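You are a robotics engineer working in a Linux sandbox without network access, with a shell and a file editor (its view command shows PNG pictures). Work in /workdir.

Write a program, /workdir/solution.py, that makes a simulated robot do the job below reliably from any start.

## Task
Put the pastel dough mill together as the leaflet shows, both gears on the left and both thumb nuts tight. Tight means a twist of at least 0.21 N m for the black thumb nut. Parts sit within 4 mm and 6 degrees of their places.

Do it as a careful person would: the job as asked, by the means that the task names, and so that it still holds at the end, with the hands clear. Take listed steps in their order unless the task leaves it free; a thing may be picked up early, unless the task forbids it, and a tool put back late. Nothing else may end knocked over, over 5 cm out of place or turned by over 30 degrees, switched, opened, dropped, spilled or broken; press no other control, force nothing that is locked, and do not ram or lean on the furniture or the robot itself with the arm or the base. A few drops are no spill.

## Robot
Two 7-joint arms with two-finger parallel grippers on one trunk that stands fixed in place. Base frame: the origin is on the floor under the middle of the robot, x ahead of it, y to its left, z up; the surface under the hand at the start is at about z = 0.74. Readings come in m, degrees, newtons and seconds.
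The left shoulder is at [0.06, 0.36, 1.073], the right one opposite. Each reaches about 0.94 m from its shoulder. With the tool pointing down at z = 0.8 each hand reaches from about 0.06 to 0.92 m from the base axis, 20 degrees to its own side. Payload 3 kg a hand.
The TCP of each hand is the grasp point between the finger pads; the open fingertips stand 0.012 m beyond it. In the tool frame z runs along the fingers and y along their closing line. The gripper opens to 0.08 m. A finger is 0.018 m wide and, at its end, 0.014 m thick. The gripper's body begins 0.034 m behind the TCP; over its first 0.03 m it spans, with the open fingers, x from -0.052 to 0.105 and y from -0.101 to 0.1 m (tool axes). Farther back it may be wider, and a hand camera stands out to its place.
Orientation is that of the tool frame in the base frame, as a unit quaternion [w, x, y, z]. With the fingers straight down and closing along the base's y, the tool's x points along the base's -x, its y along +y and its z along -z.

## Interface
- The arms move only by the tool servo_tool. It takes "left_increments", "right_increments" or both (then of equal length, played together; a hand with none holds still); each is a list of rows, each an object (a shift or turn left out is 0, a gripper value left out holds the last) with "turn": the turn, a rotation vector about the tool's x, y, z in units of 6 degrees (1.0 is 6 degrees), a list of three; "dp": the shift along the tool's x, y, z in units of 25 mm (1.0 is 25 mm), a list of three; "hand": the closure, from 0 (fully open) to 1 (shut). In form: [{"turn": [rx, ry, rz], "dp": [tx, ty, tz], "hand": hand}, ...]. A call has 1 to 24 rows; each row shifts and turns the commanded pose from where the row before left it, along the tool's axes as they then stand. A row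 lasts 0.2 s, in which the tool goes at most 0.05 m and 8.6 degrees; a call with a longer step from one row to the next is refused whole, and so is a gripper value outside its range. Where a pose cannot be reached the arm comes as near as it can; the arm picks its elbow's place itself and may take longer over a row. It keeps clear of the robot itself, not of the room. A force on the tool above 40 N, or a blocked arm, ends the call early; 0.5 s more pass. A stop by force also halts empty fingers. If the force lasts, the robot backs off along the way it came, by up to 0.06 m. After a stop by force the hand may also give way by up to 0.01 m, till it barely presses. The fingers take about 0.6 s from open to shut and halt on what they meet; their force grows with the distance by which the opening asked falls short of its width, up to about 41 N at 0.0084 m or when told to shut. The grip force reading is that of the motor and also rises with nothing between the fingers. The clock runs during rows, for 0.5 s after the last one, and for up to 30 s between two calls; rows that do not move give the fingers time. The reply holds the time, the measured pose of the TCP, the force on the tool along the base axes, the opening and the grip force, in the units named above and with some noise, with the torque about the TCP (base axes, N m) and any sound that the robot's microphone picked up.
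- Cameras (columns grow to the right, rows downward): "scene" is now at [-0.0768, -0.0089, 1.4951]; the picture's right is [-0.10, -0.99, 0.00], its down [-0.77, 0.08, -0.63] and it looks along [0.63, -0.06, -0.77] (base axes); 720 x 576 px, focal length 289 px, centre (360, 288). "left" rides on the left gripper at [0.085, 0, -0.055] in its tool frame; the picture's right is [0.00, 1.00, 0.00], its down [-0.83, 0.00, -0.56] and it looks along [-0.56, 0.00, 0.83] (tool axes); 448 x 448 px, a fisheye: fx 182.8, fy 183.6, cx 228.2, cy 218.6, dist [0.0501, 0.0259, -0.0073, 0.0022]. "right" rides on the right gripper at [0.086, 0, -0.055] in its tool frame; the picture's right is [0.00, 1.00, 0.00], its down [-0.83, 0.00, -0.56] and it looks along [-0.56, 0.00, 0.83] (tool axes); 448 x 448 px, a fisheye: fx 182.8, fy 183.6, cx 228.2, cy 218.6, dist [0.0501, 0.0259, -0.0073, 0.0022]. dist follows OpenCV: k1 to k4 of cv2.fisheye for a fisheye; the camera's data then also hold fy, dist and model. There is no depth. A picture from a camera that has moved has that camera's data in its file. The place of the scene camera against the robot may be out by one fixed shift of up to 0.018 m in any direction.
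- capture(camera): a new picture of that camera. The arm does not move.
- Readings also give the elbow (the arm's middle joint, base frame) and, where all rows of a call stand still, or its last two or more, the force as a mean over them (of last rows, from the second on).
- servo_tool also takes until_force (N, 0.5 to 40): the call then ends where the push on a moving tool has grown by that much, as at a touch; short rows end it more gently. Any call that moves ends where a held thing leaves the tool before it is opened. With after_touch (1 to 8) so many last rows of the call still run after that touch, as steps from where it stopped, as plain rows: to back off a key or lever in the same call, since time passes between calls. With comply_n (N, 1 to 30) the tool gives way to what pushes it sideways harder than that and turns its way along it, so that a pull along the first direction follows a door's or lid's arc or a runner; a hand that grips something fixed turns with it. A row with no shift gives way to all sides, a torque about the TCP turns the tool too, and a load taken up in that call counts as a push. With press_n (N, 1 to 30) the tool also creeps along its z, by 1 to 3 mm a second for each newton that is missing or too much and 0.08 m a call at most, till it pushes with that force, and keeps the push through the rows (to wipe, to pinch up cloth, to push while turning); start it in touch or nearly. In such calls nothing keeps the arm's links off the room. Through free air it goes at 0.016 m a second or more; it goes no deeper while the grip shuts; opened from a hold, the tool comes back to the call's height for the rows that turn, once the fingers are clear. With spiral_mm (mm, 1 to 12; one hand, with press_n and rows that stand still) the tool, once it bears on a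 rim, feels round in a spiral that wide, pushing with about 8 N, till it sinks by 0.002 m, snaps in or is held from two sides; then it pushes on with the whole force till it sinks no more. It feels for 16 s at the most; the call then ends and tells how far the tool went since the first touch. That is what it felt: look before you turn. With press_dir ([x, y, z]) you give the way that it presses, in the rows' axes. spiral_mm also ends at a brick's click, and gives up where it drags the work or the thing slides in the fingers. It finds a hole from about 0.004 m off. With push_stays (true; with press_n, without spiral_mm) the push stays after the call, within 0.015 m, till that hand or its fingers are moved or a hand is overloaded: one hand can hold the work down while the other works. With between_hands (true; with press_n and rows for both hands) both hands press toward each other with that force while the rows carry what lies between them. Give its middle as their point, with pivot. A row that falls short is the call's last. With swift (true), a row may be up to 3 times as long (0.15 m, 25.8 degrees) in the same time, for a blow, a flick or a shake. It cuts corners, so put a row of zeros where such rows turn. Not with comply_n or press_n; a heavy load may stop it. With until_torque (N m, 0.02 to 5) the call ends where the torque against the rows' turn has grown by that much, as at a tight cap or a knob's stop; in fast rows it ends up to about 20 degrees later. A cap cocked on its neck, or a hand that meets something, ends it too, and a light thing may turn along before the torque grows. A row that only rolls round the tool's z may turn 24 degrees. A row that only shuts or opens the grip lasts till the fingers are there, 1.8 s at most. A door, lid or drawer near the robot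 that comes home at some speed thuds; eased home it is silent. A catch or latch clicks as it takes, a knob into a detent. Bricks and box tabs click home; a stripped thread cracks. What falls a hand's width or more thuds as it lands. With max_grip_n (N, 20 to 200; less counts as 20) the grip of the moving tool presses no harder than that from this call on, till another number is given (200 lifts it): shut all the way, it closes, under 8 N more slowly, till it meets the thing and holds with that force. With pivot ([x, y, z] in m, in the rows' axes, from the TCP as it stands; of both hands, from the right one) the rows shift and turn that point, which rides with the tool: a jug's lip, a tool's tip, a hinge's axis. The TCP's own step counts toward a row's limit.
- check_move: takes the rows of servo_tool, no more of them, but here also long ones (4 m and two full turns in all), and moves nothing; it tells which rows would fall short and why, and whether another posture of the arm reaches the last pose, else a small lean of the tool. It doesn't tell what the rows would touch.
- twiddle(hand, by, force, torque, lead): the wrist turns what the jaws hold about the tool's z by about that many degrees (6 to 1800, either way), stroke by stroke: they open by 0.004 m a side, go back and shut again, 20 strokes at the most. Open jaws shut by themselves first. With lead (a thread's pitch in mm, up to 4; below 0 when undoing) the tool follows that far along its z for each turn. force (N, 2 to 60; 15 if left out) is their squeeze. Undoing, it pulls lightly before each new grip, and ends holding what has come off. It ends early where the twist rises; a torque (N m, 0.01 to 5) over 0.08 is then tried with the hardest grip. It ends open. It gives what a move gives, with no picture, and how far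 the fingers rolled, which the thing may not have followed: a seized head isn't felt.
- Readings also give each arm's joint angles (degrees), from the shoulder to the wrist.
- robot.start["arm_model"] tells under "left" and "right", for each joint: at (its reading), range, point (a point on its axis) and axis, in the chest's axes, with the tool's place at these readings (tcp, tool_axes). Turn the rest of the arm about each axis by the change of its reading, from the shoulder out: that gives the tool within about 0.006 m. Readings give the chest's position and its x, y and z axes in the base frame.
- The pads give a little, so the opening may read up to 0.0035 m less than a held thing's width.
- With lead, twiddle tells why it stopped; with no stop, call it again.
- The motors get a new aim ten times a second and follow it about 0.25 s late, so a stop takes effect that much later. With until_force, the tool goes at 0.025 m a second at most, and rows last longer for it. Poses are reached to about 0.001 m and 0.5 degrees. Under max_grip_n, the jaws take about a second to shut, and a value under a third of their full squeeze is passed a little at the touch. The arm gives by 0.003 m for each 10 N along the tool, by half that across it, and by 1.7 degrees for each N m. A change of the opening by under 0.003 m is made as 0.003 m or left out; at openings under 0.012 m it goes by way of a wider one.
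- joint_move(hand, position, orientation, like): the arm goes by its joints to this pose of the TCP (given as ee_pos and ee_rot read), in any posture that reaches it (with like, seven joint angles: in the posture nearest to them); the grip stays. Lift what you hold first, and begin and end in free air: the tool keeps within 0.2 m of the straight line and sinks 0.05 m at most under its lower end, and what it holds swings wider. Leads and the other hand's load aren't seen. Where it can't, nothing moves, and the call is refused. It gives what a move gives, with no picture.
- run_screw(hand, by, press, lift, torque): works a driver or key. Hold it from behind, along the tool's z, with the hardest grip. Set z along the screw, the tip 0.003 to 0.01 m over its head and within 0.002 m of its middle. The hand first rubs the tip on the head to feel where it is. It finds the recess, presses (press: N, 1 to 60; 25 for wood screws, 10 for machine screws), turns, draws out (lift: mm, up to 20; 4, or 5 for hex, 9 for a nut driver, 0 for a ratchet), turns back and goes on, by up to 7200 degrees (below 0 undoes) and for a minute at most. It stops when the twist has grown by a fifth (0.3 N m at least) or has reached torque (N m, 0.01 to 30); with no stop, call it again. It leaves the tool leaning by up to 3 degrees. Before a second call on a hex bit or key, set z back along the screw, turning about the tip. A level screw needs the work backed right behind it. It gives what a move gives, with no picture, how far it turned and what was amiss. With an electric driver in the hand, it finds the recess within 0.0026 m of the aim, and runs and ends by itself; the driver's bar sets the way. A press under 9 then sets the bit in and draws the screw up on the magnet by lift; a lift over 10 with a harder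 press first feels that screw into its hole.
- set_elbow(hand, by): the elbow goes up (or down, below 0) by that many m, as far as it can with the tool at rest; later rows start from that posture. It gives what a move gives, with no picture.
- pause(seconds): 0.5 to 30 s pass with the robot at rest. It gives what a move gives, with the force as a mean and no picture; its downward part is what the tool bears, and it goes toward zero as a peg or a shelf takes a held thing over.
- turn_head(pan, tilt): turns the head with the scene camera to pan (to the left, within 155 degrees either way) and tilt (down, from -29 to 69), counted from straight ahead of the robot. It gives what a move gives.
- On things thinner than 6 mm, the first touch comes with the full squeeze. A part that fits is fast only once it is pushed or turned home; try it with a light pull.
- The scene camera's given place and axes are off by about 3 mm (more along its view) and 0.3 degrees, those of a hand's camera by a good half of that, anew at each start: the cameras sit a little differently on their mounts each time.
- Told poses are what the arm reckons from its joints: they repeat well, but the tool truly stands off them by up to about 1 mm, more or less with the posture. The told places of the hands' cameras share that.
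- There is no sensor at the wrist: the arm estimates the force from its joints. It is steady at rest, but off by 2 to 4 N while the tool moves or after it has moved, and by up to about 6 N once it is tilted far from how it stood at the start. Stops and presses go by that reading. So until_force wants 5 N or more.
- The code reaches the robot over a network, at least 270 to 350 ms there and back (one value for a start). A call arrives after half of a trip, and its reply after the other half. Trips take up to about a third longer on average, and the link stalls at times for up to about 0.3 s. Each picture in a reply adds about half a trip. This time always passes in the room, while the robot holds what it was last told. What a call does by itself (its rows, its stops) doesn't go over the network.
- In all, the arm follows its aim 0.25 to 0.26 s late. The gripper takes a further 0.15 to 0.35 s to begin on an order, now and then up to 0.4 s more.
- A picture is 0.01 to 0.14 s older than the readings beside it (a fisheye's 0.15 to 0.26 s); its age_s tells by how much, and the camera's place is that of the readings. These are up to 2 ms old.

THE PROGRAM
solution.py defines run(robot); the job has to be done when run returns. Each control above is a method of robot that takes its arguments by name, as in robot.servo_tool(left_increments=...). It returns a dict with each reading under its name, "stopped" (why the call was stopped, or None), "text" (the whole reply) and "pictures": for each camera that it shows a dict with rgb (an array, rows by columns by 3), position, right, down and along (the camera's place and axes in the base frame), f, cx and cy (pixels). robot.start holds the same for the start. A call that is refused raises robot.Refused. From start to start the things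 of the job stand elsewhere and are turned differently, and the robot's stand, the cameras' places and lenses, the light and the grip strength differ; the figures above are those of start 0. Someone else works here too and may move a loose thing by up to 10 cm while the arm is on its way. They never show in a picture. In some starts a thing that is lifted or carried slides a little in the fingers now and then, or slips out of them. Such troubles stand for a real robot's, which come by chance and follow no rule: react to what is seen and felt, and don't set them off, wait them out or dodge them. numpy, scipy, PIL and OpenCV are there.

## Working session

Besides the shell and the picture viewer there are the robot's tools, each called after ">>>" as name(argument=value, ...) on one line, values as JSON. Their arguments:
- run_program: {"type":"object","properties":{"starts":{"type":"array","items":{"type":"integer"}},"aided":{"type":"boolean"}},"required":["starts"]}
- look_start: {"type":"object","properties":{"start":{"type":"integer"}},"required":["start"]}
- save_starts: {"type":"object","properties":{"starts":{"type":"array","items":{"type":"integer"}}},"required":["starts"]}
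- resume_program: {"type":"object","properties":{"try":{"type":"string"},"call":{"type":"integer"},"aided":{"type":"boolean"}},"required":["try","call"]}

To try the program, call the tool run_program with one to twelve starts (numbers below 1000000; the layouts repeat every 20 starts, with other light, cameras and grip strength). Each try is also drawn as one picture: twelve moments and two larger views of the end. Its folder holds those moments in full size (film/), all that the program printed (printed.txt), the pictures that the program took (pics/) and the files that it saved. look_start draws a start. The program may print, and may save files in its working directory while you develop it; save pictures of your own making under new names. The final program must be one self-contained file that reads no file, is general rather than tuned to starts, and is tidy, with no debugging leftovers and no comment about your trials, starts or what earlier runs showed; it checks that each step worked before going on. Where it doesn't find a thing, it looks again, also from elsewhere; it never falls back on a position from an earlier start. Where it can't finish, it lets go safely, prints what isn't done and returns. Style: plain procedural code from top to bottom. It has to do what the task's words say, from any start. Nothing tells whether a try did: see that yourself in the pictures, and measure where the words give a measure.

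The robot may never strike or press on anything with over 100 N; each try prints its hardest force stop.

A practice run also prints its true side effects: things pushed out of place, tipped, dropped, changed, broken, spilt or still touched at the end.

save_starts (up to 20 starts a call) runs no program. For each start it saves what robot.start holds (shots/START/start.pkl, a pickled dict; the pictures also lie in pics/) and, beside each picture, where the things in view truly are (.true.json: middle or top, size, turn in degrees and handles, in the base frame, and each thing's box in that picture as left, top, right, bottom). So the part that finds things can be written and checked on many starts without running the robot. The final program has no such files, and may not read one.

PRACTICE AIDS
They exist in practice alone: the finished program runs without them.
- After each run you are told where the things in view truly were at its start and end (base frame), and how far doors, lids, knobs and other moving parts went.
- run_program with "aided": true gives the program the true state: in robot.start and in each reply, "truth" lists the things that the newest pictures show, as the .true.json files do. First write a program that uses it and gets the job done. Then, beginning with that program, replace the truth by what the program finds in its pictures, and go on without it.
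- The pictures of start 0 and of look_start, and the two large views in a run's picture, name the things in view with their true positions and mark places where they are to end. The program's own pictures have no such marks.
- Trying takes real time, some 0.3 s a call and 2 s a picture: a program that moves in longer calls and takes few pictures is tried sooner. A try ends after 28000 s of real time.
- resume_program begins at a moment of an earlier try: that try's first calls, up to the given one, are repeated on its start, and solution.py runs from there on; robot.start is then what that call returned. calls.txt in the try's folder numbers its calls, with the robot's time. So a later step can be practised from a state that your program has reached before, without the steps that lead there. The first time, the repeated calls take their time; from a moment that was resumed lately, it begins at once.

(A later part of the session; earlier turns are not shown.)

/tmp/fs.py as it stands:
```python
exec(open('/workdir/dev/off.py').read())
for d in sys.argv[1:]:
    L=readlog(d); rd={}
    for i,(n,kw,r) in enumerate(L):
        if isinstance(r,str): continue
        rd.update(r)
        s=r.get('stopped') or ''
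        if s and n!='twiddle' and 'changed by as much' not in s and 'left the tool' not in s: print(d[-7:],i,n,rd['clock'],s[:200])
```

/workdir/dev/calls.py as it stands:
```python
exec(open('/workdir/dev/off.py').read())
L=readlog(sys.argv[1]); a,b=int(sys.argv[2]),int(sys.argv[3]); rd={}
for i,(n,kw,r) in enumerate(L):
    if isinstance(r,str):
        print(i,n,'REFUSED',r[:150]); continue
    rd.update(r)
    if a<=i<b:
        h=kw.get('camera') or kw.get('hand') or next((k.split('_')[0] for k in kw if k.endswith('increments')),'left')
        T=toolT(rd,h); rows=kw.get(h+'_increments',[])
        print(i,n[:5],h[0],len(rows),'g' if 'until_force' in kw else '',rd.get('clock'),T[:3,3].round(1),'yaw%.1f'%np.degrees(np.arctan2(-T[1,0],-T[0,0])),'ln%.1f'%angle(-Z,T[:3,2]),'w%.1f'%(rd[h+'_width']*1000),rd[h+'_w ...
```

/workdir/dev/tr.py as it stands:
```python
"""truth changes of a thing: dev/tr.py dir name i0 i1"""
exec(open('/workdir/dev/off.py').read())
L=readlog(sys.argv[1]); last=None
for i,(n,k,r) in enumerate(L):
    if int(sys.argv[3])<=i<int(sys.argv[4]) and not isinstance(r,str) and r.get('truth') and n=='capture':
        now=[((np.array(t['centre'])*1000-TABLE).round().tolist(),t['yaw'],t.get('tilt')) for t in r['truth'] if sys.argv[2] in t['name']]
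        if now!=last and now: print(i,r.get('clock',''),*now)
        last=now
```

>>> run_program(starts=[20,22,23,25,26,27,29,30,31,34,37,39], aided=true)

```text
start 20: the program ran to its end; ended at 946 s after 450 calls; force stops 0; side effects: none; picture: runs/022_start20/film.png
truly, at the start (base frame, m): flour pan middle [0.372, 0.304, 0.751], turned -85.0 degrees; bottom bearing middle [0.49, 0.195, 0.751], turned 35.0 degrees; bottom bearing middle [0.546, 0.167, 0.751], turned 28.0 degrees; hand wheel roller middle [0.667, -0.099, 0.769], turned 97.0 degrees; spacer block middle [0.401, 0.182, 0.761], turned -156.0 degrees; spacer block middle [0.521, 0.374, 0.761], turned -116.0 degrees; plain roller middle [0.471, -0.294, 0.78], turned -78.0 degrees; top bearing middle [0.632, 0.18, 0.761], turned -107.0 degrees; top bearing middle [0.599, 0.286, 0.761], turned 8.0 degrees; top plate middle [0.429, -0.052, 0.758], turned -91.0 degrees; black thumb nut middle [0.391, -0.19, 0.752], turned -162.0 degrees; black thumb nut middle [0.369, -0.409, 0.752], turned -163.0 degrees; roller rest middle [0.512, -0.293, 0.761], turned -78.0 degrees; leaflet middle [0.797, 0.286, 0.873], turned -94.0 degrees; wooden rest middle [0.429, -0.052, 0.747], turned -91.0 degrees
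truly, at the end (base frame, m): flour pan middle [0.372, 0.304, 0.751], turned -85.0 degrees; bottom bearing middle [0.558, -0.125, 0.791], turned 89.0 degrees; bottom bearing middle [0.558, 0.025, 0.791], turned 90.0 degrees; hand wheel roller middle [0.667, -0.099, 0.769], turned 97.0 degrees; spacer block middle [0.558, 0.025, 0.823], turned 90.0 degrees; spacer block middle [0.558, -0.125, 0.823], turned -91.0 degrees; plain roller middle [0.471, -0.294, 0.78], turned -78.0 degrees; top bearing middle [0.558, 0.025, 0.865], turned -90.0 degrees; top bearing middle [0.558, -0.124, 0.865], turned -90.0 degrees; top plate middle [0.558, -0.05, 0.872], turned -90.0 degrees; black thumb nut middle [0.536, 0.025, 0.896], turned -9.0 degrees; black thumb nut middle [0.58, -0.125, 0.896], turned 42.0 degrees
== bottom bearing True 125
== bottom bearing True 99
== spacer block True 97
== spacer block True 103
== top bearing True 96
== top bearing True 102
== top plate True 60
== thumb nut True 92
== thumb nut True 94
The mill is together.
real 977 cpu 87

start 22: the program ran to its end; ended at 1220 s after 550 calls; force stops 0; side effects: none; picture: runs/022_start22/film.png
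truly, at the start (base frame, m): flour pan middle [0.514, 0.334, 0.751], turned 178.0 degrees; bottom bearing middle [0.379, 0.086, 0.751], turned -148.0 degrees; bottom bearing middle [0.516, 0.177, 0.751], turned 80.0 degrees; hand wheel roller middle [0.679, -0.29, 0.773], turned 173.0 degrees; spacer block middle [0.611, 0.125, 0.761], turned 120.0 degrees; spacer block middle [0.331, 0.302, 0.761], turned -86.0 degrees; plain roller middle [0.516, -0.236, 0.78], turned -111.0 degrees; top bearing middle [0.501, 0.251, 0.761], turned 100.0 degrees; top bearing middle [0.313, 0.239, 0.761], turned -15.0 degrees; top plate middle [0.382, -0.119, 0.758], turned -85.0 degrees; black thumb nut middle [0.395, -0.254, 0.752], turned 141.0 degrees; black thumb nut middle [0.307, -0.26, 0.752], turned 155.0 degrees; roller rest middle [0.551, -0.256, 0.761], turned -111.0 degrees
truly, at the end (base frame, m): flour pan middle [0.514, 0.334, 0.751], turned 178.0 degrees; bottom bearing middle [0.508, 0.075, 0.791], turned 90.0 degrees; bottom bearing middle [0.508, -0.075, 0.791], turned -91.0 degrees; hand wheel roller middle [0.679, -0.29, 0.773], turned 173.0 degrees; spacer block middle [0.508, 0.075, 0.823], turned 90.0 degrees; spacer block middle [0.508, -0.075, 0.823], turned -90.0 degrees; plain roller middle [0.516, -0.236, 0.78], turned -111.0 degrees; top bearing middle [0.508, -0.075, 0.865], turned 89.0 degrees; top bearing middle [0.508, 0.076, 0.865], turned 90.0 degrees; top plate middle [0.509, 0.001, 0.872], turned -90.0 degrees; black thumb nut middle [0.486, 0.075, 0.896], turned -51.0 degrees; black thumb nut middle [0.53, -0.075, 0.896], turned -101.0 degrees
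== bottom bearing True 143
329 the fingers did not get the bottom bearing as plan
== bottom bearing True 230
== spacer block True 55
== spacer block True 115
== top bearing True 123
== top bearing True 229
== top plate True 62
== thumb nut True 92
== thumb nut True 92
The mill is together.
real 1208 cpu 121

start 23: the program ran to its end; ended at 1362 s after 620 calls; force stops 0; side effects: none; picture: runs/022_start23/film.png
truly, at the start (base frame, m): flour pan middle [0.501, 0.368, 0.751], turned -82.0 degrees; bottom bearing middle [0.592, -0.118, 0.751], turned 179.0 degrees; bottom bearing middle [0.62, 0.282, 0.751], turned -67.0 degrees; hand wheel roller middle [0.609, -0.281, 0.777], turned 58.0 degrees; spacer block middle [0.33, 0.171, 0.761], turned -118.0 degrees; spacer block middle [0.511, 0.202, 0.761], turned 177.0 degrees; plain roller middle [0.453, -0.273, 0.78], turned -89.0 degrees; top bearing middle [0.652, -0.06, 0.761], turned 80.0 degrees; top bearing middle [0.437, 0.255, 0.761], turned 25.0 degrees; top plate middle [0.377, 0.039, 0.758], turned -81.0 degrees; black thumb nut middle [0.347, -0.161, 0.752], turned -141.0 degrees; black thumb nut middle [0.384, -0.284, 0.752], turned -55.0 degrees; roller rest middle [0.493, -0.279, 0.761], turned -89.0 degrees; leaflet middle [0.802, 0.208, 0.873], turned -91.0 degrees; wooden rest middle [0.377, 0.039, 0.747], turned -81.0 degrees
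truly, at the end (base frame, m): flour pan middle [0.501, 0.368, 0.751], turned -82.0 degrees; bottom bearing middle [0.508, -0.075, 0.791], turned -90.0 degrees; bottom bearing middle [0.508, 0.075, 0.791], turned 90.0 degrees; hand wheel roller middle [0.609, -0.281, 0.777], turned 58.0 degrees; spacer block middle [0.508, 0.074, 0.823], turned -90.0 degrees; spacer block middle [0.508, -0.075, 0.823], turned -90.0 degrees; plain roller middle [0.453, -0.273, 0.78], turned -89.0 degrees; top bearing middle [0.508, -0.075, 0.865], turned -90.0 degrees; top bearing middle [0.508, 0.075, 0.865], turned 90.0 degrees; top plate middle [0.508, -0.001, 0.872], turned -90.0 degrees; black thumb nut middle [0.53, -0.075, 0.896], turned -9.0 degrees; black thumb nut middle [0.486, 0.075, 0.896], turned 76.0 degrees
== bottom bearing True 126
== bottom bearing True 148
== spacer block True 115
== spacer block True 152
== top bearing True 103
801 the hand touched something on its way to the top b
== top bearing True 229
== top plate True 58
== thumb nut True 101
1128 the hand has no room at the thumb nut
== thumb nut True 250
The mill is together.
real 1297 cpu 135

start 25: the program ran to its end; ended at 1420 s after 642 calls; force stops 0; side effects: none; picture: runs/022_start25/film.png
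truly, at the start (base frame, m): flour pan middle [0.5, 0.249, 0.751], turned 178.0 degrees; bottom bearing middle [0.399, 0.362, 0.751], turned 27.0 degrees; bottom bearing middle [0.526, 0.449, 0.751], turned 129.0 degrees; hand wheel roller middle [0.626, -0.039, 0.769], turned 41.0 degrees; spacer block middle [0.342, 0.372, 0.761], turned -20.0 degrees; spacer block middle [0.367, 0.184, 0.761], turned -80.0 degrees; plain roller middle [0.403, -0.244, 0.78], turned -83.0 degrees; top bearing middle [0.382, 0.236, 0.761], turned -131.0 degrees; top bearing middle [0.64, 0.285, 0.761], turned 27.0 degrees; top plate middle [0.367, 0.035, 0.758], turned -91.0 degrees; black thumb nut middle [0.291, -0.085, 0.752], turned 3.0 degrees; black thumb nut middle [0.31, -0.162, 0.752], turned -60.0 degrees; leaflet middle [0.824, 0.336, 0.873], turned -101.0 degrees; roller rest middle [0.444, -0.246, 0.761], turned -83.0 degrees; wooden rest middle [0.367, 0.035, 0.747], turned -91.0 degrees
truly, at the end (base frame, m): flour pan middle [0.399, 0.3, 0.751], turned -150.0 degrees; bottom bearing middle [0.508, 0.125, 0.791], turned -90.0 degrees; bottom bearing middle [0.508, -0.025, 0.791], turned -90.0 degrees; hand wheel roller middle [0.668, -0.312, 0.769], turned -60.0 degrees; spacer block middle [0.508, 0.124, 0.823], turned -90.0 degrees; spacer block middle [0.508, -0.025, 0.823], turned 90.0 degrees; plain roller middle [0.403, -0.244, 0.78], turned -83.0 degrees; top bearing middle [0.508, 0.125, 0.865], turned 90.0 degrees; top bearing middle [0.508, -0.025, 0.865], turned -90.0 degrees; top plate middle [0.507, 0.05, 0.872], turned -90.0 degrees; black thumb nut middle [0.53, -0.025, 0.896], turned -158.0 degrees; black thumb nut middle [0.486, 0.125,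 0.896], turned -56.0 degrees
== bottom bearing True 127
== bottom bearing True 105
== spacer block True 112
== spacer block True 188
== top bearing True 103
== top bearing True 110
== top plate True 62
== thumb nut True 92
1105 the hand has no room at the thumb nut
== thumb nut True 439
The mill is together.
real 1408 cpu 161

start 26: the program ran to its end; ended at 1065 s after 478 calls; force stops 0; side effects: none; picture: runs/022_start26/film.png
truly, at the start (base frame, m): flour pan middle [0.524, 0.367, 0.751], turned 61.0 degrees; bottom bearing middle [0.787, 0.058, 0.751], turned -36.0 degrees; bottom bearing middle [0.519, 0.27, 0.751], turned 133.0 degrees; hand wheel roller middle [0.682, -0.239, 0.78], turned -55.0 degrees; spacer block middle [0.605, 0.212, 0.761], turned 173.0 degrees; spacer block middle [0.448, 0.02, 0.761], turned -112.0 degrees; plain roller middle [0.602, -0.265, 0.78], turned -55.0 degrees; top bearing middle [0.649, 0.378, 0.761], turned -170.0 degrees; top bearing middle [0.636, 0.281, 0.761], turned -68.0 degrees; top plate middle [0.525, 0.05, 0.758], turned -90.0 degrees; black thumb nut middle [0.487, -0.193, 0.752], turned -178.0 degrees; black thumb nut middle [0.471, -0.299, 0.752], turned -115.0 degrees; roller rest middle [0.639, -0.248, 0.761], turned -55.0 degrees; wooden rest middle [0.525, 0.05, 0.747], turned -90.0 degrees
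truly, at the end (base frame, m): flour pan middle [0.524, 0.367, 0.751], turned 61.0 degrees; bottom bearing middle [0.658, -0.025, 0.791], turned 90.0 degrees; bottom bearing middle [0.658, 0.125, 0.791], turned 90.0 degrees; hand wheel roller middle [0.682, -0.239, 0.78], turned -55.0 degrees; spacer block middle [0.658, 0.125, 0.823], turned -89.0 degrees; spacer block middle [0.658, -0.025, 0.823], turned 90.0 degrees; plain roller middle [0.602, -0.265, 0.78], turned -55.0 degrees; top bearing middle [0.658, -0.026, 0.865], turned -90.0 degrees; top bearing middle [0.658, 0.125, 0.865], turned 90.0 degrees; top plate middle [0.658, 0.049, 0.872], turned -90.0 degrees; black thumb nut middle [0.636, 0.125, 0.896], turned -9.0 degrees; black thumb nut middle [0.68, -0.025, 0.896], turned 21.0 degrees
== bottom bearing True 123
== bottom bearing True 147
== spacer block True 61
== spacer block True 120
== top bearing True 105
== top bearing True 109
== top plate True 60
== thumb nut True 113
== thumb nut True 146
The mill is together.
real 1071 cpu 101

start 27: the program ran to its end; ended at 1183 s after 535 calls; force stops 0; side effects: none; picture: runs/022_start27/film.png
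truly, at the start (base frame, m): flour pan middle [0.574, 0.37, 0.751], turned 100.0 degrees; bottom bearing middle [0.557, 0.214, 0.751], turned 99.0 degrees; bottom bearing middle [0.511, 0.265, 0.751], turned -175.0 degrees; hand wheel roller middle [0.646, -0.269, 0.78], turned -106.0 degrees; spacer block middle [0.485, 0.367, 0.761], turned 150.0 degrees; spacer block middle [0.626, 0.211, 0.761], turned -103.0 degrees; plain roller middle [0.576, -0.225, 0.78], turned -106.0 degrees; top bearing middle [0.365, 0.237, 0.761], turned 103.0 degrees; top bearing middle [0.422, 0.219, 0.761], turned -140.0 degrees; top plate middle [0.424, 0.086, 0.758], turned -85.0 degrees; black thumb nut middle [0.47, -0.094, 0.752], turned 169.0 degrees; black thumb nut middle [0.432, -0.211, 0.752], turned -148.0 degrees; roller rest middle [0.613, -0.242, 0.761], turned -106.0 degrees; leaflet middle [0.809, 0.326, 0.873], turned -90.0 degrees; wooden rest middle [0.424, 0.086, 0.747], turned -85.0 degrees
truly, at the end (base frame, m): flour pan middle [0.574, 0.37, 0.751], turned 100.0 degrees; bottom bearing middle [0.558, -0.025, 0.791], turned -90.0 degrees; bottom bearing middle [0.558, 0.125, 0.791], turned -90.0 degrees; hand wheel roller middle [0.6, -0.496, 0.769], turned -90.0 degrees; spacer block middle [0.558, -0.026, 0.823], turned -90.0 degrees; spacer block middle [0.558, 0.124, 0.823], turned 90.0 degrees; plain roller middle [0.76, -0.419, 0.76], turned -90.0 degrees; top bearing middle [0.558, -0.025, 0.865], turned -89.0 degrees; top bearing middle [0.558, 0.125, 0.865], turned 91.0 degrees; top plate middle [0.558, 0.049, 0.872], turned -90.0 degrees; black thumb nut middle [0.536, 0.125, 0.896], turned -140.0 degrees; black thumb nut middle [0.58,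 -0.025, 0.896], turned 40.0 degrees
== bottom bearing True 125
== bottom bearing True 144
== spacer block True 102
== spacer block True 99
== top bearing True 98
== top bearing True 111
== top plate True 55
== thumb nut True 47
== thumb nut True 324
The mill is together.
real 1280 cpu 211

start 29: the program ran to its end; ended at 868 s after 413 calls; force stops 0; side effects: none; picture: runs/022_start29/film.png
truly, at the start (base frame, m): flour pan middle [0.396, 0.261, 0.751], turned -107.0 degrees; bottom bearing middle [0.603, 0.264, 0.751], turned 80.0 degrees; bottom bearing middle [0.524, 0.321, 0.751], turned -104.0 degrees; hand wheel roller middle [0.776, -0.096, 0.769], turned -124.0 degrees; spacer block middle [0.341, 0.112, 0.761], turned 110.0 degrees; spacer block middle [0.62, 0.153, 0.761], turned 93.0 degrees; plain roller middle [0.509, -0.3, 0.78], turned -96.0 degrees; top bearing middle [0.498, 0.269, 0.761], turned 173.0 degrees; top bearing middle [0.557, 0.46, 0.761], turned -102.0 degrees; top plate middle [0.424, 0.038, 0.758], turned -101.0 degrees; black thumb nut middle [0.457, -0.161, 0.752], turned -79.0 degrees; black thumb nut middle [0.402, -0.17, 0.752], turned -12.0 degrees; roller rest middle [0.548, -0.31, 0.761], turned -96.0 degrees; leaflet middle [0.849, 0.285, 0.873], turned -83.0 degrees; wooden rest middle [0.424, 0.038, 0.747], turned -101.0 degrees
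truly, at the end (base frame, m): flour pan middle [0.396, 0.261, 0.751], turned -107.0 degrees; bottom bearing middle [0.558, 0.075, 0.791], turned -91.0 degrees; bottom bearing middle [0.558, -0.075, 0.791], turned 90.0 degrees; hand wheel roller middle [0.776, -0.096, 0.769], turned -124.0 degrees; spacer block middle [0.558, -0.075, 0.823], turned -89.0 degrees; spacer block middle [0.558, 0.075, 0.823], turned -90.0 degrees; plain roller middle [0.509, -0.3, 0.78], turned -96.0 degrees; top bearing middle [0.558, 0.075, 0.865], turned -90.0 degrees; top bearing middle [0.558, -0.075, 0.865], turned 89.0 degrees; top plate middle [0.558, 0.0, 0.872], turned -90.0 degrees; black thumb nut middle [0.536, 0.075, 0.896], turned -127.0 degrees; black thumb nut middle [0.58, -0.075, 0.896], turned 162.0 degrees
== bottom bearing True 126
== bottom bearing True 102
== spacer block True 59
== spacer block True 111
== top bearing True 106
== top bearing True 100
== top plate True 56
== thumb nut True 42
== thumb nut True 87
The mill is together.
real 923 cpu 78

start 30: the program ran to its end; ended at 700 s after 279 calls; force stops 0; side effects: none; picture: runs/022_start30/film.png
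truly, at the start (base frame, m): flour pan middle [0.5, 0.148, 0.751], turned 112.0 degrees; bottom bearing middle [0.28, 0.181, 0.751], turned -126.0 degrees; bottom bearing middle [0.391, 0.24, 0.751], turned -124.0 degrees; hand wheel roller middle [0.619, -0.144, 0.769], turned 77.0 degrees; spacer block middle [0.598, 0.098, 0.761], turned -1.0 degrees; spacer block middle [0.353, 0.393, 0.761], turned 162.0 degrees; plain roller middle [0.398, -0.308, 0.78], turned -90.0 degrees; top bearing middle [0.387, 0.185, 0.761], turned -177.0 degrees; top bearing middle [0.341, 0.05, 0.761], turned 120.0 degrees; top plate middle [0.322, -0.084, 0.758], turned -78.0 degrees; black thumb nut middle [0.266, -0.261, 0.752], turned -26.0 degrees; black thumb nut middle [0.364, -0.438, 0.752], turned 84.0 degrees; roller rest middle [0.438, -0.315, 0.761], turned -90.0 degrees; leaflet middle [0.751, 0.267, 0.873], turned -84.0 degrees
truly, at the end (base frame, m): flour pan middle [0.5, 0.148, 0.751], turned 112.0 degrees; bottom bearing middle [0.458, 0.025, 0.791], turned -90.0 degrees; bottom bearing middle [0.439, 0.562, 0.751], turned 120.0 degrees; hand wheel roller middle [0.648, -0.272, 0.769], turned -60.0 degrees; spacer block middle [0.598, 0.098, 0.761], turned -1.0 degrees; spacer block middle [0.353, 0.393, 0.761], turned 162.0 degrees; plain roller middle [0.604, -0.5, 0.76], turned -90.0 degrees; top bearing middle [0.5, 0.361, 0.761], turned -180.0 degrees; top bearing middle [0.381, 0.159, 0.761], turned 151.0 degrees; top plate middle [0.322, -0.084, 0.758], turned -78.0 degrees; black thumb nut middle [0.266, -0.261, 0.752], turned -26.0 degrees; black thumb nut middle [0.364, -0.438, 0.752], turned 84.0 degrees
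179 the bottom bearing slipped out of the fingers
== bottom bearing True 183
478 the hand has no room at the bottom bearing
536 the hand touched something on its way to the botto
573 the hand touched something on its way to the botto
690 a call was refused: the rows must be a list of 1 t
696 no bottom bearing is to be seen
697 no bottom bearing is to be seen
697 no bottom bearing is to be seen
697 no bottom bearing is to be seen
== bottom bearing False 441
Not done: bottom bearing, spacer block, spacer block, top bearing, top bearing, top plate, thumb nut, thumb nut
real 837 cpu 151

start 31: the program ran to its end; ended at 1219 s after 560 calls; force stops 0; side effects: none; picture: runs/022_start31/film.png
truly, at the start (base frame, m): flour pan middle [0.656, 0.33, 0.751], turned -144.0 degrees; bottom bearing middle [0.454, 0.088, 0.751], turned -116.0 degrees; bottom bearing middle [0.61, 0.184, 0.751], turned 80.0 degrees; hand wheel roller middle [0.778, -0.106, 0.769], turned -173.0 degrees; spacer block middle [0.711, 0.231, 0.761], turned 167.0 degrees; spacer block middle [0.456, 0.276, 0.761], turned -81.0 degrees; plain roller middle [0.577, -0.29, 0.78], turned -97.0 degrees; top bearing middle [0.481, 0.354, 0.761], turned -59.0 degrees; top bearing middle [0.528, 0.176, 0.761], turned 155.0 degrees; top plate middle [0.482, -0.071, 0.758], turned -92.0 degrees; black thumb nut middle [0.463, -0.23, 0.752], turned 90.0 degrees; black thumb nut middle [0.471, -0.381, 0.752], turned 27.0 degrees; roller rest middle [0.616, -0.301, 0.761], turned -97.0 degrees; wooden rest middle [0.482, -0.071, 0.747], turned -92.0 degrees; leaflet middle [0.905, 0.277, 0.873], turned -99.0 degrees
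truly, at the end (base frame, m): flour pan middle [0.656, 0.33, 0.751], turned -144.0 degrees; bottom bearing middle [0.608, 0.075, 0.791], turned 90.0 degrees; bottom bearing middle [0.608, -0.075, 0.791], turned 91.0 degrees; hand wheel roller middle [0.778, -0.106, 0.769], turned -173.0 degrees; spacer block middle [0.608, -0.075, 0.823], turned 90.0 degrees; spacer block middle [0.608, 0.074, 0.823], turned -90.0 degrees; plain roller middle [0.577, -0.29, 0.78], turned -97.0 degrees; top bearing middle [0.608, -0.076, 0.865], turned 90.0 degrees; top bearing middle [0.608, 0.075, 0.865], turned 90.0 degrees; top plate middle [0.609, 0.0, 0.872], turned -90.0 degrees; black thumb nut middle [0.586, 0.075, 0.896], turned -88.0 degrees; black thumb nut middle [0.63, -0.075, 0.896], turned -39.0 degrees
== bottom bearing True 126
310 the fingers did not get the bottom bearing as plan
== bottom bearing True 192
== spacer block True 105
== spacer block True 144
== top bearing True 99
== top bearing True 151
== top plate True 56
== thumb nut True 96
== thumb nut True 171
The mill is together.
real 1218 cpu 137

start 34: the program ran to its end; ended at 1077 s after 513 calls; force stops 0; side effects: none; picture: runs/022_start34/film.png
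truly, at the start (base frame, m): flour pan middle [0.61, -0.112, 0.751], turned -175.0 degrees; bottom bearing middle [0.391, 0.323, 0.751], turned -105.0 degrees; bottom bearing middle [0.403, 0.215, 0.751], turned -77.0 degrees; hand wheel roller middle [0.597, -0.298, 0.769], turned -106.0 degrees; spacer block middle [0.485, 0.251, 0.761], turned 8.0 degrees; spacer block middle [0.382, 0.104, 0.761], turned -87.0 degrees; plain roller middle [0.388, -0.278, 0.78], turned -78.0 degrees; top bearing middle [0.457, 0.3, 0.761], turned 75.0 degrees; top bearing middle [0.563, 0.317, 0.761], turned 136.0 degrees; top plate middle [0.301, -0.029, 0.758], turned -76.0 degrees; black thumb nut middle [0.296, -0.268, 0.752], turned -163.0 degrees; black thumb nut middle [0.266, -0.344, 0.752], turned -151.0 degrees; roller rest middle [0.429, -0.276, 0.761], turned -78.0 degrees; leaflet middle [0.712, 0.261, 0.873], turned -89.0 degrees; wooden rest middle [0.301, -0.029, 0.747], turned -76.0 degrees
truly, at the end (base frame, m): flour pan middle [0.61, -0.112, 0.751], turned -175.0 degrees; bottom bearing middle [0.458, 0.025, 0.791], turned 90.0 degrees; bottom bearing middle [0.458, -0.125, 0.791], turned 90.0 degrees; hand wheel roller middle [0.597, -0.298, 0.769], turned -106.0 degrees; spacer block middle [0.458, -0.125, 0.823], turned 90.0 degrees; spacer block middle [0.458, 0.025, 0.823], turned 90.0 degrees; plain roller middle [0.388, -0.278, 0.78], turned -78.0 degrees; top bearing middle [0.458, 0.025, 0.865], turned -90.0 degrees; top bearing middle [0.458, -0.125, 0.865], turned -89.0 degrees; top plate middle [0.459, -0.05, 0.872], turned -90.0 degrees; black thumb nut middle [0.436, 0.025, 0.896], turned -38.0 degrees; black thumb nut middle [0.48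, -0.125, 0.896], turned -112.0 degrees
119 the fingers did not get the bottom bearing as plan
== bottom bearing True 194
== bottom bearing True 103
== spacer block True 61
== spacer block True 104
== top bearing True 100
== top bearing True 150
== top plate True 59
== thumb nut True 89
== thumb nut True 135
The mill is together.
real 1117 cpu 110

start 37: the program ran to its end; ended at 1099 s after 497 calls; force stops 0; side effects: none; picture: runs/022_start37/film.png
truly, at the start (base frame, m): flour pan middle [0.75, 0.292, 0.751], turned -98.0 degrees; bottom bearing middle [0.609, 0.272, 0.751], turned 45.0 degrees; bottom bearing middle [0.426, 0.401, 0.751], turned -132.0 degrees; hand wheel roller middle [0.845, -0.111, 0.769], turned -44.0 degrees; spacer block middle [0.495, 0.327, 0.761], turned 85.0 degrees; spacer block middle [0.6, 0.456, 0.761], turned -77.0 degrees; plain roller middle [0.538, -0.13, 0.78], turned -90.0 degrees; top bearing middle [0.439, 0.25, 0.761], turned 110.0 degrees; top bearing middle [0.56, 0.33, 0.761], turned -30.0 degrees; top plate middle [0.454, 0.1, 0.758], turned -93.0 degrees; black thumb nut middle [0.456, -0.09, 0.752], turned -114.0 degrees; black thumb nut middle [0.456, -0.265, 0.752], turned -69.0 degrees; roller rest middle [0.578, -0.136, 0.761], turned -90.0 degrees; wooden rest middle [0.454, 0.1, 0.747], turned -93.0 degrees
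truly, at the end (base frame, m): flour pan middle [0.75, 0.292, 0.751], turned -98.0 degrees; bottom bearing middle [0.608, 0.175, 0.791], turned 90.0 degrees; bottom bearing middle [0.608, 0.025, 0.791], turned -89.0 degrees; hand wheel roller middle [0.845, -0.111, 0.769], turned -44.0 degrees; spacer block middle [0.608, 0.175, 0.823], turned -90.0 degrees; spacer block middle [0.608, 0.024, 0.823], turned 90.0 degrees; plain roller middle [0.538, -0.13, 0.78], turned -90.0 degrees; top bearing middle [0.608, 0.025, 0.865], turned -89.0 degrees; top bearing middle [0.608, 0.174, 0.865], turned 90.0 degrees; top plate middle [0.608, 0.1, 0.872], turned -90.0 degrees; black thumb nut middle [0.586, 0.175, 0.896], turned 40.0 degrees; black thumb nut middle [0.63, 0.025, 0.896], turned -118.0 degrees
== bottom bearing True 135
236 the fingers did not get the bottom bearing as plan
== bottom bearing True 203
== spacer block True 105
== spacer block True 109
== top bearing True 100
== top bearing True 102
== top plate True 61
== thumb nut True 112
== thumb nut True 92
The mill is together.
real 1092 cpu 107

start 39: the program ran to its end; ended at 1046 s after 493 calls; force stops 0; side effects: none; picture: runs/022_start39/film.png
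truly, at the start (base frame, m): flour pan middle [0.506, 0.134, 0.751], turned 176.0 degrees; bottom bearing middle [0.296, 0.331, 0.751], turned 144.0 degrees; bottom bearing middle [0.527, 0.38, 0.751], turned -39.0 degrees; hand wheel roller middle [0.604, -0.269, 0.78], turned -113.0 degrees; spacer block middle [0.571, -0.063, 0.761], turned 72.0 degrees; spacer block middle [0.456, 0.285, 0.761], turned -73.0 degrees; plain roller middle [0.54, -0.216, 0.78], turned -113.0 degrees; top bearing middle [0.252, 0.269, 0.761], turned 88.0 degrees; top bearing middle [0.26, 0.155, 0.761], turned 18.0 degrees; top plate middle [0.306, -0.002, 0.758], turned -61.0 degrees; black thumb nut middle [0.32, -0.182, 0.752], turned 175.0 degrees; black thumb nut middle [0.255, -0.331, 0.752], turned 74.0 degrees; leaflet middle [0.737, 0.176, 0.873], turned -85.0 degrees; roller rest middle [0.574, -0.237, 0.761], turned -113.0 degrees
truly, at the end (base frame, m): 
== bottom bearing True 139
== bottom bearing True 106
== spacer block True 103
489 the hand has no room at the spacer block
== spacer block True 166
== top bearing True 114
== top bearing True 98
== top plate True 58
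== thumb nut True 96
== thumb nut True 88
The mill is together.
real 1055 cpu 96
```

```bash
cd /workdir; python3 /tmp/fs.py runs/022*; (python3 dev/r3.py runs/022_start30 270 700 > /tmp/s1; python3 dev/tr.py runs/022_start30 'bottom' 100 280 >> /tmp/s1;  python3 dev/r3.py runs/022_start27 850 1183 >> /tmp/s1 ) & (python3 dev/r3.py runs/022_start23 730 950 > /tmp/s2; python3 dev/r3.py runs/022_start23 1080 1362 >> /tmp/s2; python3 dev/r3.py runs/022_start25 970 1420 >> /tmp/s2); wait; cut -c1-170 /tmp/s1; echo; cut -c1-170 /tmp/s2
```

```text
121 plan plain roller right cost 1.2 lean 11 grasp [0. 0. 0.] move [ 398.2 -316.3   40.2] yaw -90.0 up [-0.  0.  1.]
136   stop right miss [ 0.3 -0.5  2.9] [0.5, -2.3, -0.3] at [ 142.5 -456.1   19.9]
139 plan top bearing left cost 0.9 lean 8 grasp [-1.  0. 15.] move [386.7 184.5   0.7] yaw 92.7 up [ 0. -0.  1.]
154   stop left miss [0.4 0.2 2.7] [-1.4, -1.0, 0.2] at [ 42.2 409.3  15.9]
156 plan top bearing left cost 0.7 lean 0 grasp [ 0. -0. 15.] move [340.7  49.7   0.2] yaw 29.8 up [-0. -0.  1.]
173 plan bottom bearing left cost 14.0 lean 4 grasp [-1. 11. 11.] move [481.2  87.7  10.5] yaw -110.6 up [-0.  1. -0.]
478 the hand has no room at the bottom bearing
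180 plan bottom bearing left cost 13.9 lean 8 grasp [  2. -11.  11.] move [479.9  87.4  10.7] yaw -111.6 up [-0.  1. -0.]
185   match flour pan 0.55 [500.6 147.9  -0.5] yaw 110.3 up [-0.  0.  1.]
197 plan bottom bearing left cost 6.5 lean 34 grasp [-0. -9. 17.] move [531.  260.   10.5] yaw 90.0 up [ 0. -1.  0.]
204   stop left miss [ 0.4 -0.2 41.5] [-0.4, -1.1, -0.5] at [ 57.1 307.8  73.8]
204 lose bottom bearing [531.8 257.8  10.9] yaw 90.4 up [-0. -1. -0.]
536 the hand touched something on its way to the botto
212 plan bottom bearing left cost 10.4 lean 34 grasp [ 0.  9. 17.] move [531.9 258.2  10.5] yaw -89.6 up [ 0.  1. -0.]
219   stop left miss [ 0.4 -0.4 41.2] [-1.9, -1.3, -0.3] at [ 57.2 307.6  73.4]
219 lose bottom bearing [531.9 258.   10.8] yaw -88.9 up [ 0.  1. -0.]
573 the hand touched something on its way to the botto
227 plan bottom bearing left cost 11.5 lean 0 grasp [ 0. -4. 11.] move [531.7 258.   11. ] yaw -88.6 up [ 0.  1. -0.]
243   stop left miss [0.4 0.4 3.2] [0.1, -0.6, 2.3] at [ 82.5 610.7  15.2]
245 plan bottom bearing left cost 3.9 lean 34 grasp [-0. -9. 17.] move [549.5 565.5  10.5] yaw 120.0 up [ 0. -1.  0.]
261   stop left miss [-0.1 -0.5  3.1] [-0.6, -0.7, 0.9] at [-15.8 605.3  21. ]
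263 plan bottom bearing left cost 0.0 lean 0 grasp [ 0.  0. 19.] direct [440. 560.   0.] yaw 30.0 up [0. 0. 1.]
690 a call was refused: the rows must be a list of 1 t
696 no bottom bearing is to be seen
697 no bottom bearing is to be seen
697 no bottom bearing is to be seen
697 no bottom bearing is to be seen
== bottom bearing False 441
Not done: bottom bearing, spacer block, spacer block, top bearing, top bearing, top plate, thumb nut, thumb nut
100  ([458.0, 25.0, 51.0], -90.0, 0) ([470.0, 92.0, 11.0], 159.0, 90)
191  ([458.0, 25.0, 51.0], -90.0, 0) ([467.0, 91.0, 11.0], 156.0, 90)
199  ([458.0, 25.0, 51.0], -90.0, 0) ([521.0, 258.0, 11.0], 163.0, 90)
239  ([458.0, 25.0, 51.0], -90.0, 0) ([521.0, 257.0, 11.0], 4.0, 90)
247  ([458.0, 25.0, 51.0], -90.0, 0) ([541.0, 560.0, 11.0], -166.0, 90)
256  ([458.0, 25.0, 51.0], -90.0, 0) ([541.0, 560.0, 11.0], 121.0, 90)
265  ([458.0, 25.0, 51.0], -90.0, 0) ([439.0, 561.0, 11.0], 120.0, 0)
274  ([458.0, 25.0, 51.0], -90.0, 0) ([439.0, 562.0, 11.0], 120.0, 0)
402   stop right miss [ 0.1  0.  -6.9] [1.6, -1.1, 0.1] at [-22.6  75.1 167. ]
== thumb nut True 47
405 plan thumb nut right cost 0.2 lean 0 grasp [ 0.  0. 23.] direct [ 430.5 -211.4    1. ] yaw -51.7 up [-0. -0.  1.]
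425 plan hand wheel roller right cost 0.7 lean 1 grasp [ 0. -0.  4.] move [ 649.9 -254.1   39.5] yaw -105.3 up [-0.01 -0.    1.  ]
443 plan plain roller right cost 0.2 lean 0 grasp [0. 0. 0.] move [ 573.2 -231.2   39.9] yaw -105.9 up [0.   0.02 1.  ]
460 plan thumb nut right cost 21.2 lean 4 grasp [ 1.  0. 11.] move [ 556.4 -143.4   24.8] yaw 81.2 up [-0.  0. -1.]
477 plan thumb nut right cost 13.7 lean 28 grasp [5. 0. 9.] move [ 420. -180.   25.] yaw -60.0 up [-0.  0. -1.]
492   stop right miss [0.1 0.6 3. ] [0.3, -1.3, -2.7] at [-156.4 -230.4   24.3]
494 plan thumb nut right cost 2.0 lean 34 grasp [ 3.  0. 21.] move [ 393.8 -169.2   15.4] yaw 75.0 up [1. 0. 0.]
508   stop right miss [ 0.3 -0.2  2. ] [0.8, -0.6, -3.3] at [-137.3 -229.1   28.8]
510 plan thumb nut right cost 0.0 lean 0 grasp [ 0.  0. 23.] direct [ 420. -180.    0.] yaw 120.0 up [0. 0. 1.]
530   stop right miss [0.6 0.1 5.7] [0.6, 1.4, -0.3] at [ 22.1 -74.8 167.6]
532   stop right miss [ 0.  0. -7.] [0.8, -1.7, -1.5] at [ 22.1 -74.8 167.4]
== thumb nut True 324
end

341 plan top bearing right cost 11.5 lean 2 grasp [ 0.  4. 11.] move [644.2 -39.6  10.6] yaw 143.7 up [0. 1. 0.]
349   stop right miss [1.1 0.7 6.5] [0.2, 1.4, 1.3] at [143.6 -29.9  33.6]
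349 lose top bearing [644.2 -39.6  10.8] yaw 143.5 up [-0.  1.  0.]
801 the hand touched something on its way to the top b
357 plan top bearing right cost 12.1 lean 6 grasp [ 0.  8. 10.] move [695.6 -67.8  10.9] yaw 141.7 up [-0.  1. -0.]
374 plan top bearing right cost 5.3 lean 42 grasp [ 0.  6. 39.] move [ 760.  -381.5   10.5] yaw 180.0 up [0. 1. 0.]
391 plan top bearing right cost 0.0 lean 0 grasp [ 0.  0. 38.] direct [ 700. -440.    0.] yaw 180.0 up [0. 0. 1.]
405 slide top bearing [ 0.  -0.  -1.6  0.  -0.  -0.4]
413   stop right miss [-0.1  0.2  6.3] [-0.2, 0.8, 1.0] at [ -0.2 -74.7 142.7]
== top bearing True 229
421 plan top plate right cost 3.6 lean 8 grasp [20. -0.  5.] direct [377.6  39.6  13.2] yaw -80.5 up [ 0. -0.  1.]
end
492   stop left miss [-0.4  0.5  5.9] [1.2, 0.0, 2.1] at [-21.8  75.4 167.8]
494   stop left miss [ 0.  0. -7.] [1.1, 0.3, 1.0] at [-21.8  75.4 167.6]
== thumb nut True 101
498 plan thumb nut right cost 10.0 lean 36 grasp [11.  0. 16.] move [ 369.5 -148.2    9.4] yaw -16.7 up [-0.    0.93  0.37]
1128 the hand has no room at the thumb nut
506 plan thumb nut right cost 7.9 lean 23 grasp [11.  0. 17.] move [ 368.5 -148.     9.7] yaw 72.1 up [ 0.95 -0.    0.3 ]
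524 plan thumb nut right cost 0.2 lean 20 grasp [ 0.  0. 18.] move [ 585.8 -530.     9.8] yaw 60.0 up [0.93 0.   0.37]
541 plan thumb nut right cost 0.0 lean 0 grasp [ 0.  0. 23.] direct [ 660. -600.    0.] yaw 60.0 up [0. 0. 1.]
561 plan thumb nut right cost 6.3 lean 2 grasp [ 0.  0. 18.] move [ 669.4 -602.9   15.5] yaw 83.0 up [-0.  1.  0.]
576   stop right miss [ 0.4 -0.4  2.8] [0.4, 1.1, -0.3] at [  75.2 -595.7   16.7]
578 plan thumb nut right cost 0.6 lean 36 grasp [ 0.  0. 18.] move [ 574.2 -610.     9.8] yaw -120.0 up [0.93 0.   0.37]
595 plan thumb nut right cost 0.0 lean 0 grasp [ 0.  0. 23.] direct [ 620. -520.    0.] yaw -120.0 up [0. 0. 1.]
615   stop right miss [0.1 0.2 5.7] [2.0, 0.3, -1.1] at [ 21.9 -75.  166.8]
617   stop right miss [ 0.  0. -7.] [-0.2, 0.2, -1.3] at [ 21.8 -75.2 166.7]
== thumb nut True 250
The mill is together.
444   stop left miss [ 0.  0. -7.] [-0.9, 0.7, 0.2] at [-21.9  75.  167.4]
== thumb nut True 92
447 plan thumb nut left cost 7.9 lean 12 grasp [11. -0. 20.] move [362.4 -60.3   9.6] yaw -54.0 up [-0.    0.93  0.37]
465 plan thumb nut left cost 0.6 lean 36 grasp [ 0.  0. 18.] move [600.  431.6   9.8] yaw 90.0 up [0.93 0.   0.37]
482 plan thumb nut left cost 0.0 lean 0 grasp [ 0.  0. 23.] direct [600. 520.   0.] yaw 120.0 up [0. 0. 1.]
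502 plan thumb nut left cost 13.8 lean 28 grasp [-5.  0.  9.] move [606.8 497.   24.8] yaw -158.5 up [-0.  0. -1.]
1105 the hand has no room at the thumb nut
509 plan thumb nut left cost 21.0 lean 4 grasp [-1.  0. 11.] move [606.6 496.7  24.8] yaw 66.5 up [ 0. -0. -1.]
526 plan thumb nut left cost 13.7 lean 28 grasp [-5.  0.  9.] move [560. 600.  25.] yaw 120.0 up [-0.  0. -1.]
545 plan hand wheel roller right cost 1.6 lean 12 grasp [20.  0.  0.] move [614.3 -49.3  28.1] yaw 40.8 up [ 0.07 -0.01  1.  ]
561   stop right miss [-0.5  0.4  5.1] [-0.5, -1.3, -2.8] at [ 140.6 -265.3   33. ]
563 plan flour pan right cost 3.8 lean 16 grasp [42.  0. 19.] move [498.1 247.6  -1.9] yaw 178.6 up [0. 0. 1.]
581 plan hand wheel roller right cost 0.4 lean 4 grasp [0. 0. 0.] move [ 638.9 -198.1   27.4] yaw -60.0 up [0.07 0.   1.  ]
600 plan thumb nut left cost 2.2 lean 34 grasp [ 3.  0. 21.] move [606.2 489.2  15.4] yaw 48.4 up [-1. -0.  0.]
615   stop left miss [0.2 0.4 3.6] [-1.5, -1.3, 1.2] at [ 51.5 550.8  23.6]
617 plan thumb nut left cost 0.0 lean 0 grasp [ 0.  0. 23.] direct [560. 600.   0.] yaw -60.0 up [0. 0. 1.]
637   stop left miss [-0.1  0.2  4.9] [-1.2, 0.2, 0.8] at [ 21.7 -74.9 167.7]
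639   stop left miss [ 0.1 -0.1 -7. ] [-2.5, 0.4, 1.5] at [ 21.8 -75.  167.5]
== thumb nut True 439
The mill is together.
```

```bash
cd /workdir; python3 dev/calls.py runs/022_start30 198 206 | cut -c1-150; python3 dev/calls.py runs/022_start30 216 220 | cut -c1-150; cat dev/arm.py | head -30; python3 dev/arm.py runs/022_start30 left 202 205;  python3 dev/calls.py runs/022_start23 344 351 | cut -c1-150; python3 dev/tr.py runs/022_start23 'top bear' 330 360; python3 dev/r3.py runs/022_start23 730 830 343 346 352 >/dev/null; cp viz/a.png viz/b.png;  python3 dev/r3.py runs/022_start30 500 560 199 202 207 >/dev/null; python3 -c "
import cv2,numpy as np
cv2.imwrite('viz/c.png',np.vstack([cv2.imread('viz/b.png'),cv2.imread('viz/a.png')]))"
```

```text
198 servo l 11  523.9 [513.5 260.3 112.3] yaw-90.2 ln34.0 w29.8 [-1.3, -2.2, -0.9]  
199 captu l 0  523.9 [513.5 260.3 112.3] yaw-90.2 ln34.0 w29.8 [-1.3, -2.2, -0.9]  
200 servo l 1  526.0 [513.5 260.4 112.3] yaw-90.2 ln34.0 w51.9 [-1.4, -2.3, -1.1]  
201 servo l 16  530.1 [513.5 260.6 103.2] yaw-0.1 ln34.0 w51.9 [-0.9, -1.1, -1.3]  
202 captu l 0  530.1 [513.5 260.6 103.2] yaw-0.1 ln34.0 w51.9 [-0.9, -1.1, -1.3]  
203 servo l 7 g 534.6 [514.9 257.6  73.4] yaw0.4 ln33.9 w51.9 [-0.5, -1.1, -0.1]  
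204 servo l 9 g 535.7 [515.1 257.5  73.5] yaw0.4 ln34.0 w51.9 [-0.4, -1.1, -0.5]  
205 servo l 7  538.1 [515.4 257.  200.3] yaw0.3 ln33.7 w51.9 [-2.6, -1.1, -0.2]  
275 servo_tool REFUSED the rows must be a list of 1 to 24 entries
216 servo l 16  567.2 [514.3 258.2 102.5] yaw0.5 ln33.8 w43.9 [-0.6, -1.4, 0.5]  
217 captu l 0  567.2 [514.3 258.2 102.5] yaw0.5 ln33.8 w43.9 [-0.6, -1.4, 0.5]  
218 servo l 7 g 571.6 [515.2 257.3  76.3] yaw0.9 ln34.1 w43.9 [-1.3, -1.0, -1.7]  
219 servo l 9 g 572.9 [515.2 257.3  73.1] yaw0.9 ln34.1 w43.9 [-1.9, -1.3, -0.3]  
275 servo_tool REFUSED the rows must be a list of 1 to 24 entries
exec(open('/workdir/dev/off.py').read())
def chain(start,h,q):
    m=start['arm_model'][h]; C=np.eye(4); C[:3,:3]=np.array(start['chest axes']).T; C[:3,3]=np.array(start['chest position'])*1000-TABLE
    T=C.copy(); pts=[]
    for j,a in zip([dict(at=a,point=p,axis=x) for a,p,x in zip(m['at'],m['point'],m['axis'])],q):
        p=np.array(j['point'])*1000; pts.append((carry(T,p),T[:3,:3]@j['axis'])); T=T@shift(*p)@turn((a-j['at'])*np.array(j['axis']))@shift(*-p)
    return pts,carry(T,np.array(m['tcp'])*1000)
if __name__=='__main__':
    L=readlog(sys.argv[1]); rd={}; h=sys.argv[2]
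    for i,(n,kw,r) in enumerate(L):
        if isinstance(r,str): continue
        rd.update(r)
        if int(sys.argv[3])<=i<int(sys.argv[4]) and n=='servo_tool':
            pts,tcp=chain(L[0][2],h,rd[h+'_joint angles'])
            print(i,rd[h+'_joint angles'],'elbow',(np.array(rd[h+'_elbow'])*1000-TABLE).round(),'j5',pts[4][0].round(),'j6',pts[5][0].round(),pts[5][1].round(2),'j7',pts[6][0].round(),'tcp',tcp.round())
203 [48.6, 29.1, -31.5, 156.6, -1.6, -33.3, 26.6] elbow [235. 227. 575.] j5 [334. 295. 201.] j6 [334. 295. 201.] [0.36 0.9  0.25] j7 [459. 257. 156.] tcp [515. 258.  73.]
204 [48.6, 29.0, -31.5, 156.6, -1.6, -33.3, 26.6] elbow [234. 227. 575.] j5 [334. 295. 201.] j6 [334. 295. 201.] [0.36 0.9  0.25] j7 [459. 257. 156.] tcp [515. 258.  73.]
344 captu r 0  789.2 [652.  -31.4  99.4] yaw143.4 ln2.3 w28.8 [-0.5, 0.4, -1.3]  
345 servo r 1  791.0 [652.1 -31.3  99.4] yaw143.4 ln2.3 w55.9 [-0.6, 0.4, -1.3]  
346 servo r 16  795.1 [650.5 -30.9  98. ] yaw53.8 ln2.1 w55.9 [-0.4, 1.7, -0.6]  
347 captu r 0  795.1 [650.5 -30.9  98. ] yaw53.8 ln2.1 w55.9 [-0.4, 1.7, -0.6]  
348 servo r 7 g 798.5 [650.6 -30.5  65.5] yaw53.2 ln2.2 w55.9 [0.1, 0.5, -1.1]  
349 servo r 8 g 801.2 [651.9 -30.   33.3] yaw53.7 ln1.6 w55.9 [0.2, 1.4, 1.3] ght hand): the force on the tool changed by as much as  
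350 servo r 9  803.8 [651.9 -30.6 199.2] yaw53.7 ln1.6 w55.9 [-1.3, 0.4, 0.0]  
332  ([652.0, -60.0, 22.0], 80.0, 0) ([508.0, 75.0, 125.0], 90.0, 0)
336  ([657.0, -22.0, 11.0], -129.0, 90) ([508.0, 75.0, 125.0], 90.0, 0)
352  ([709.0, -51.0, 11.0], -128.0, 90) ([508.0, 75.0, 125.0], 90.0, 0)
```

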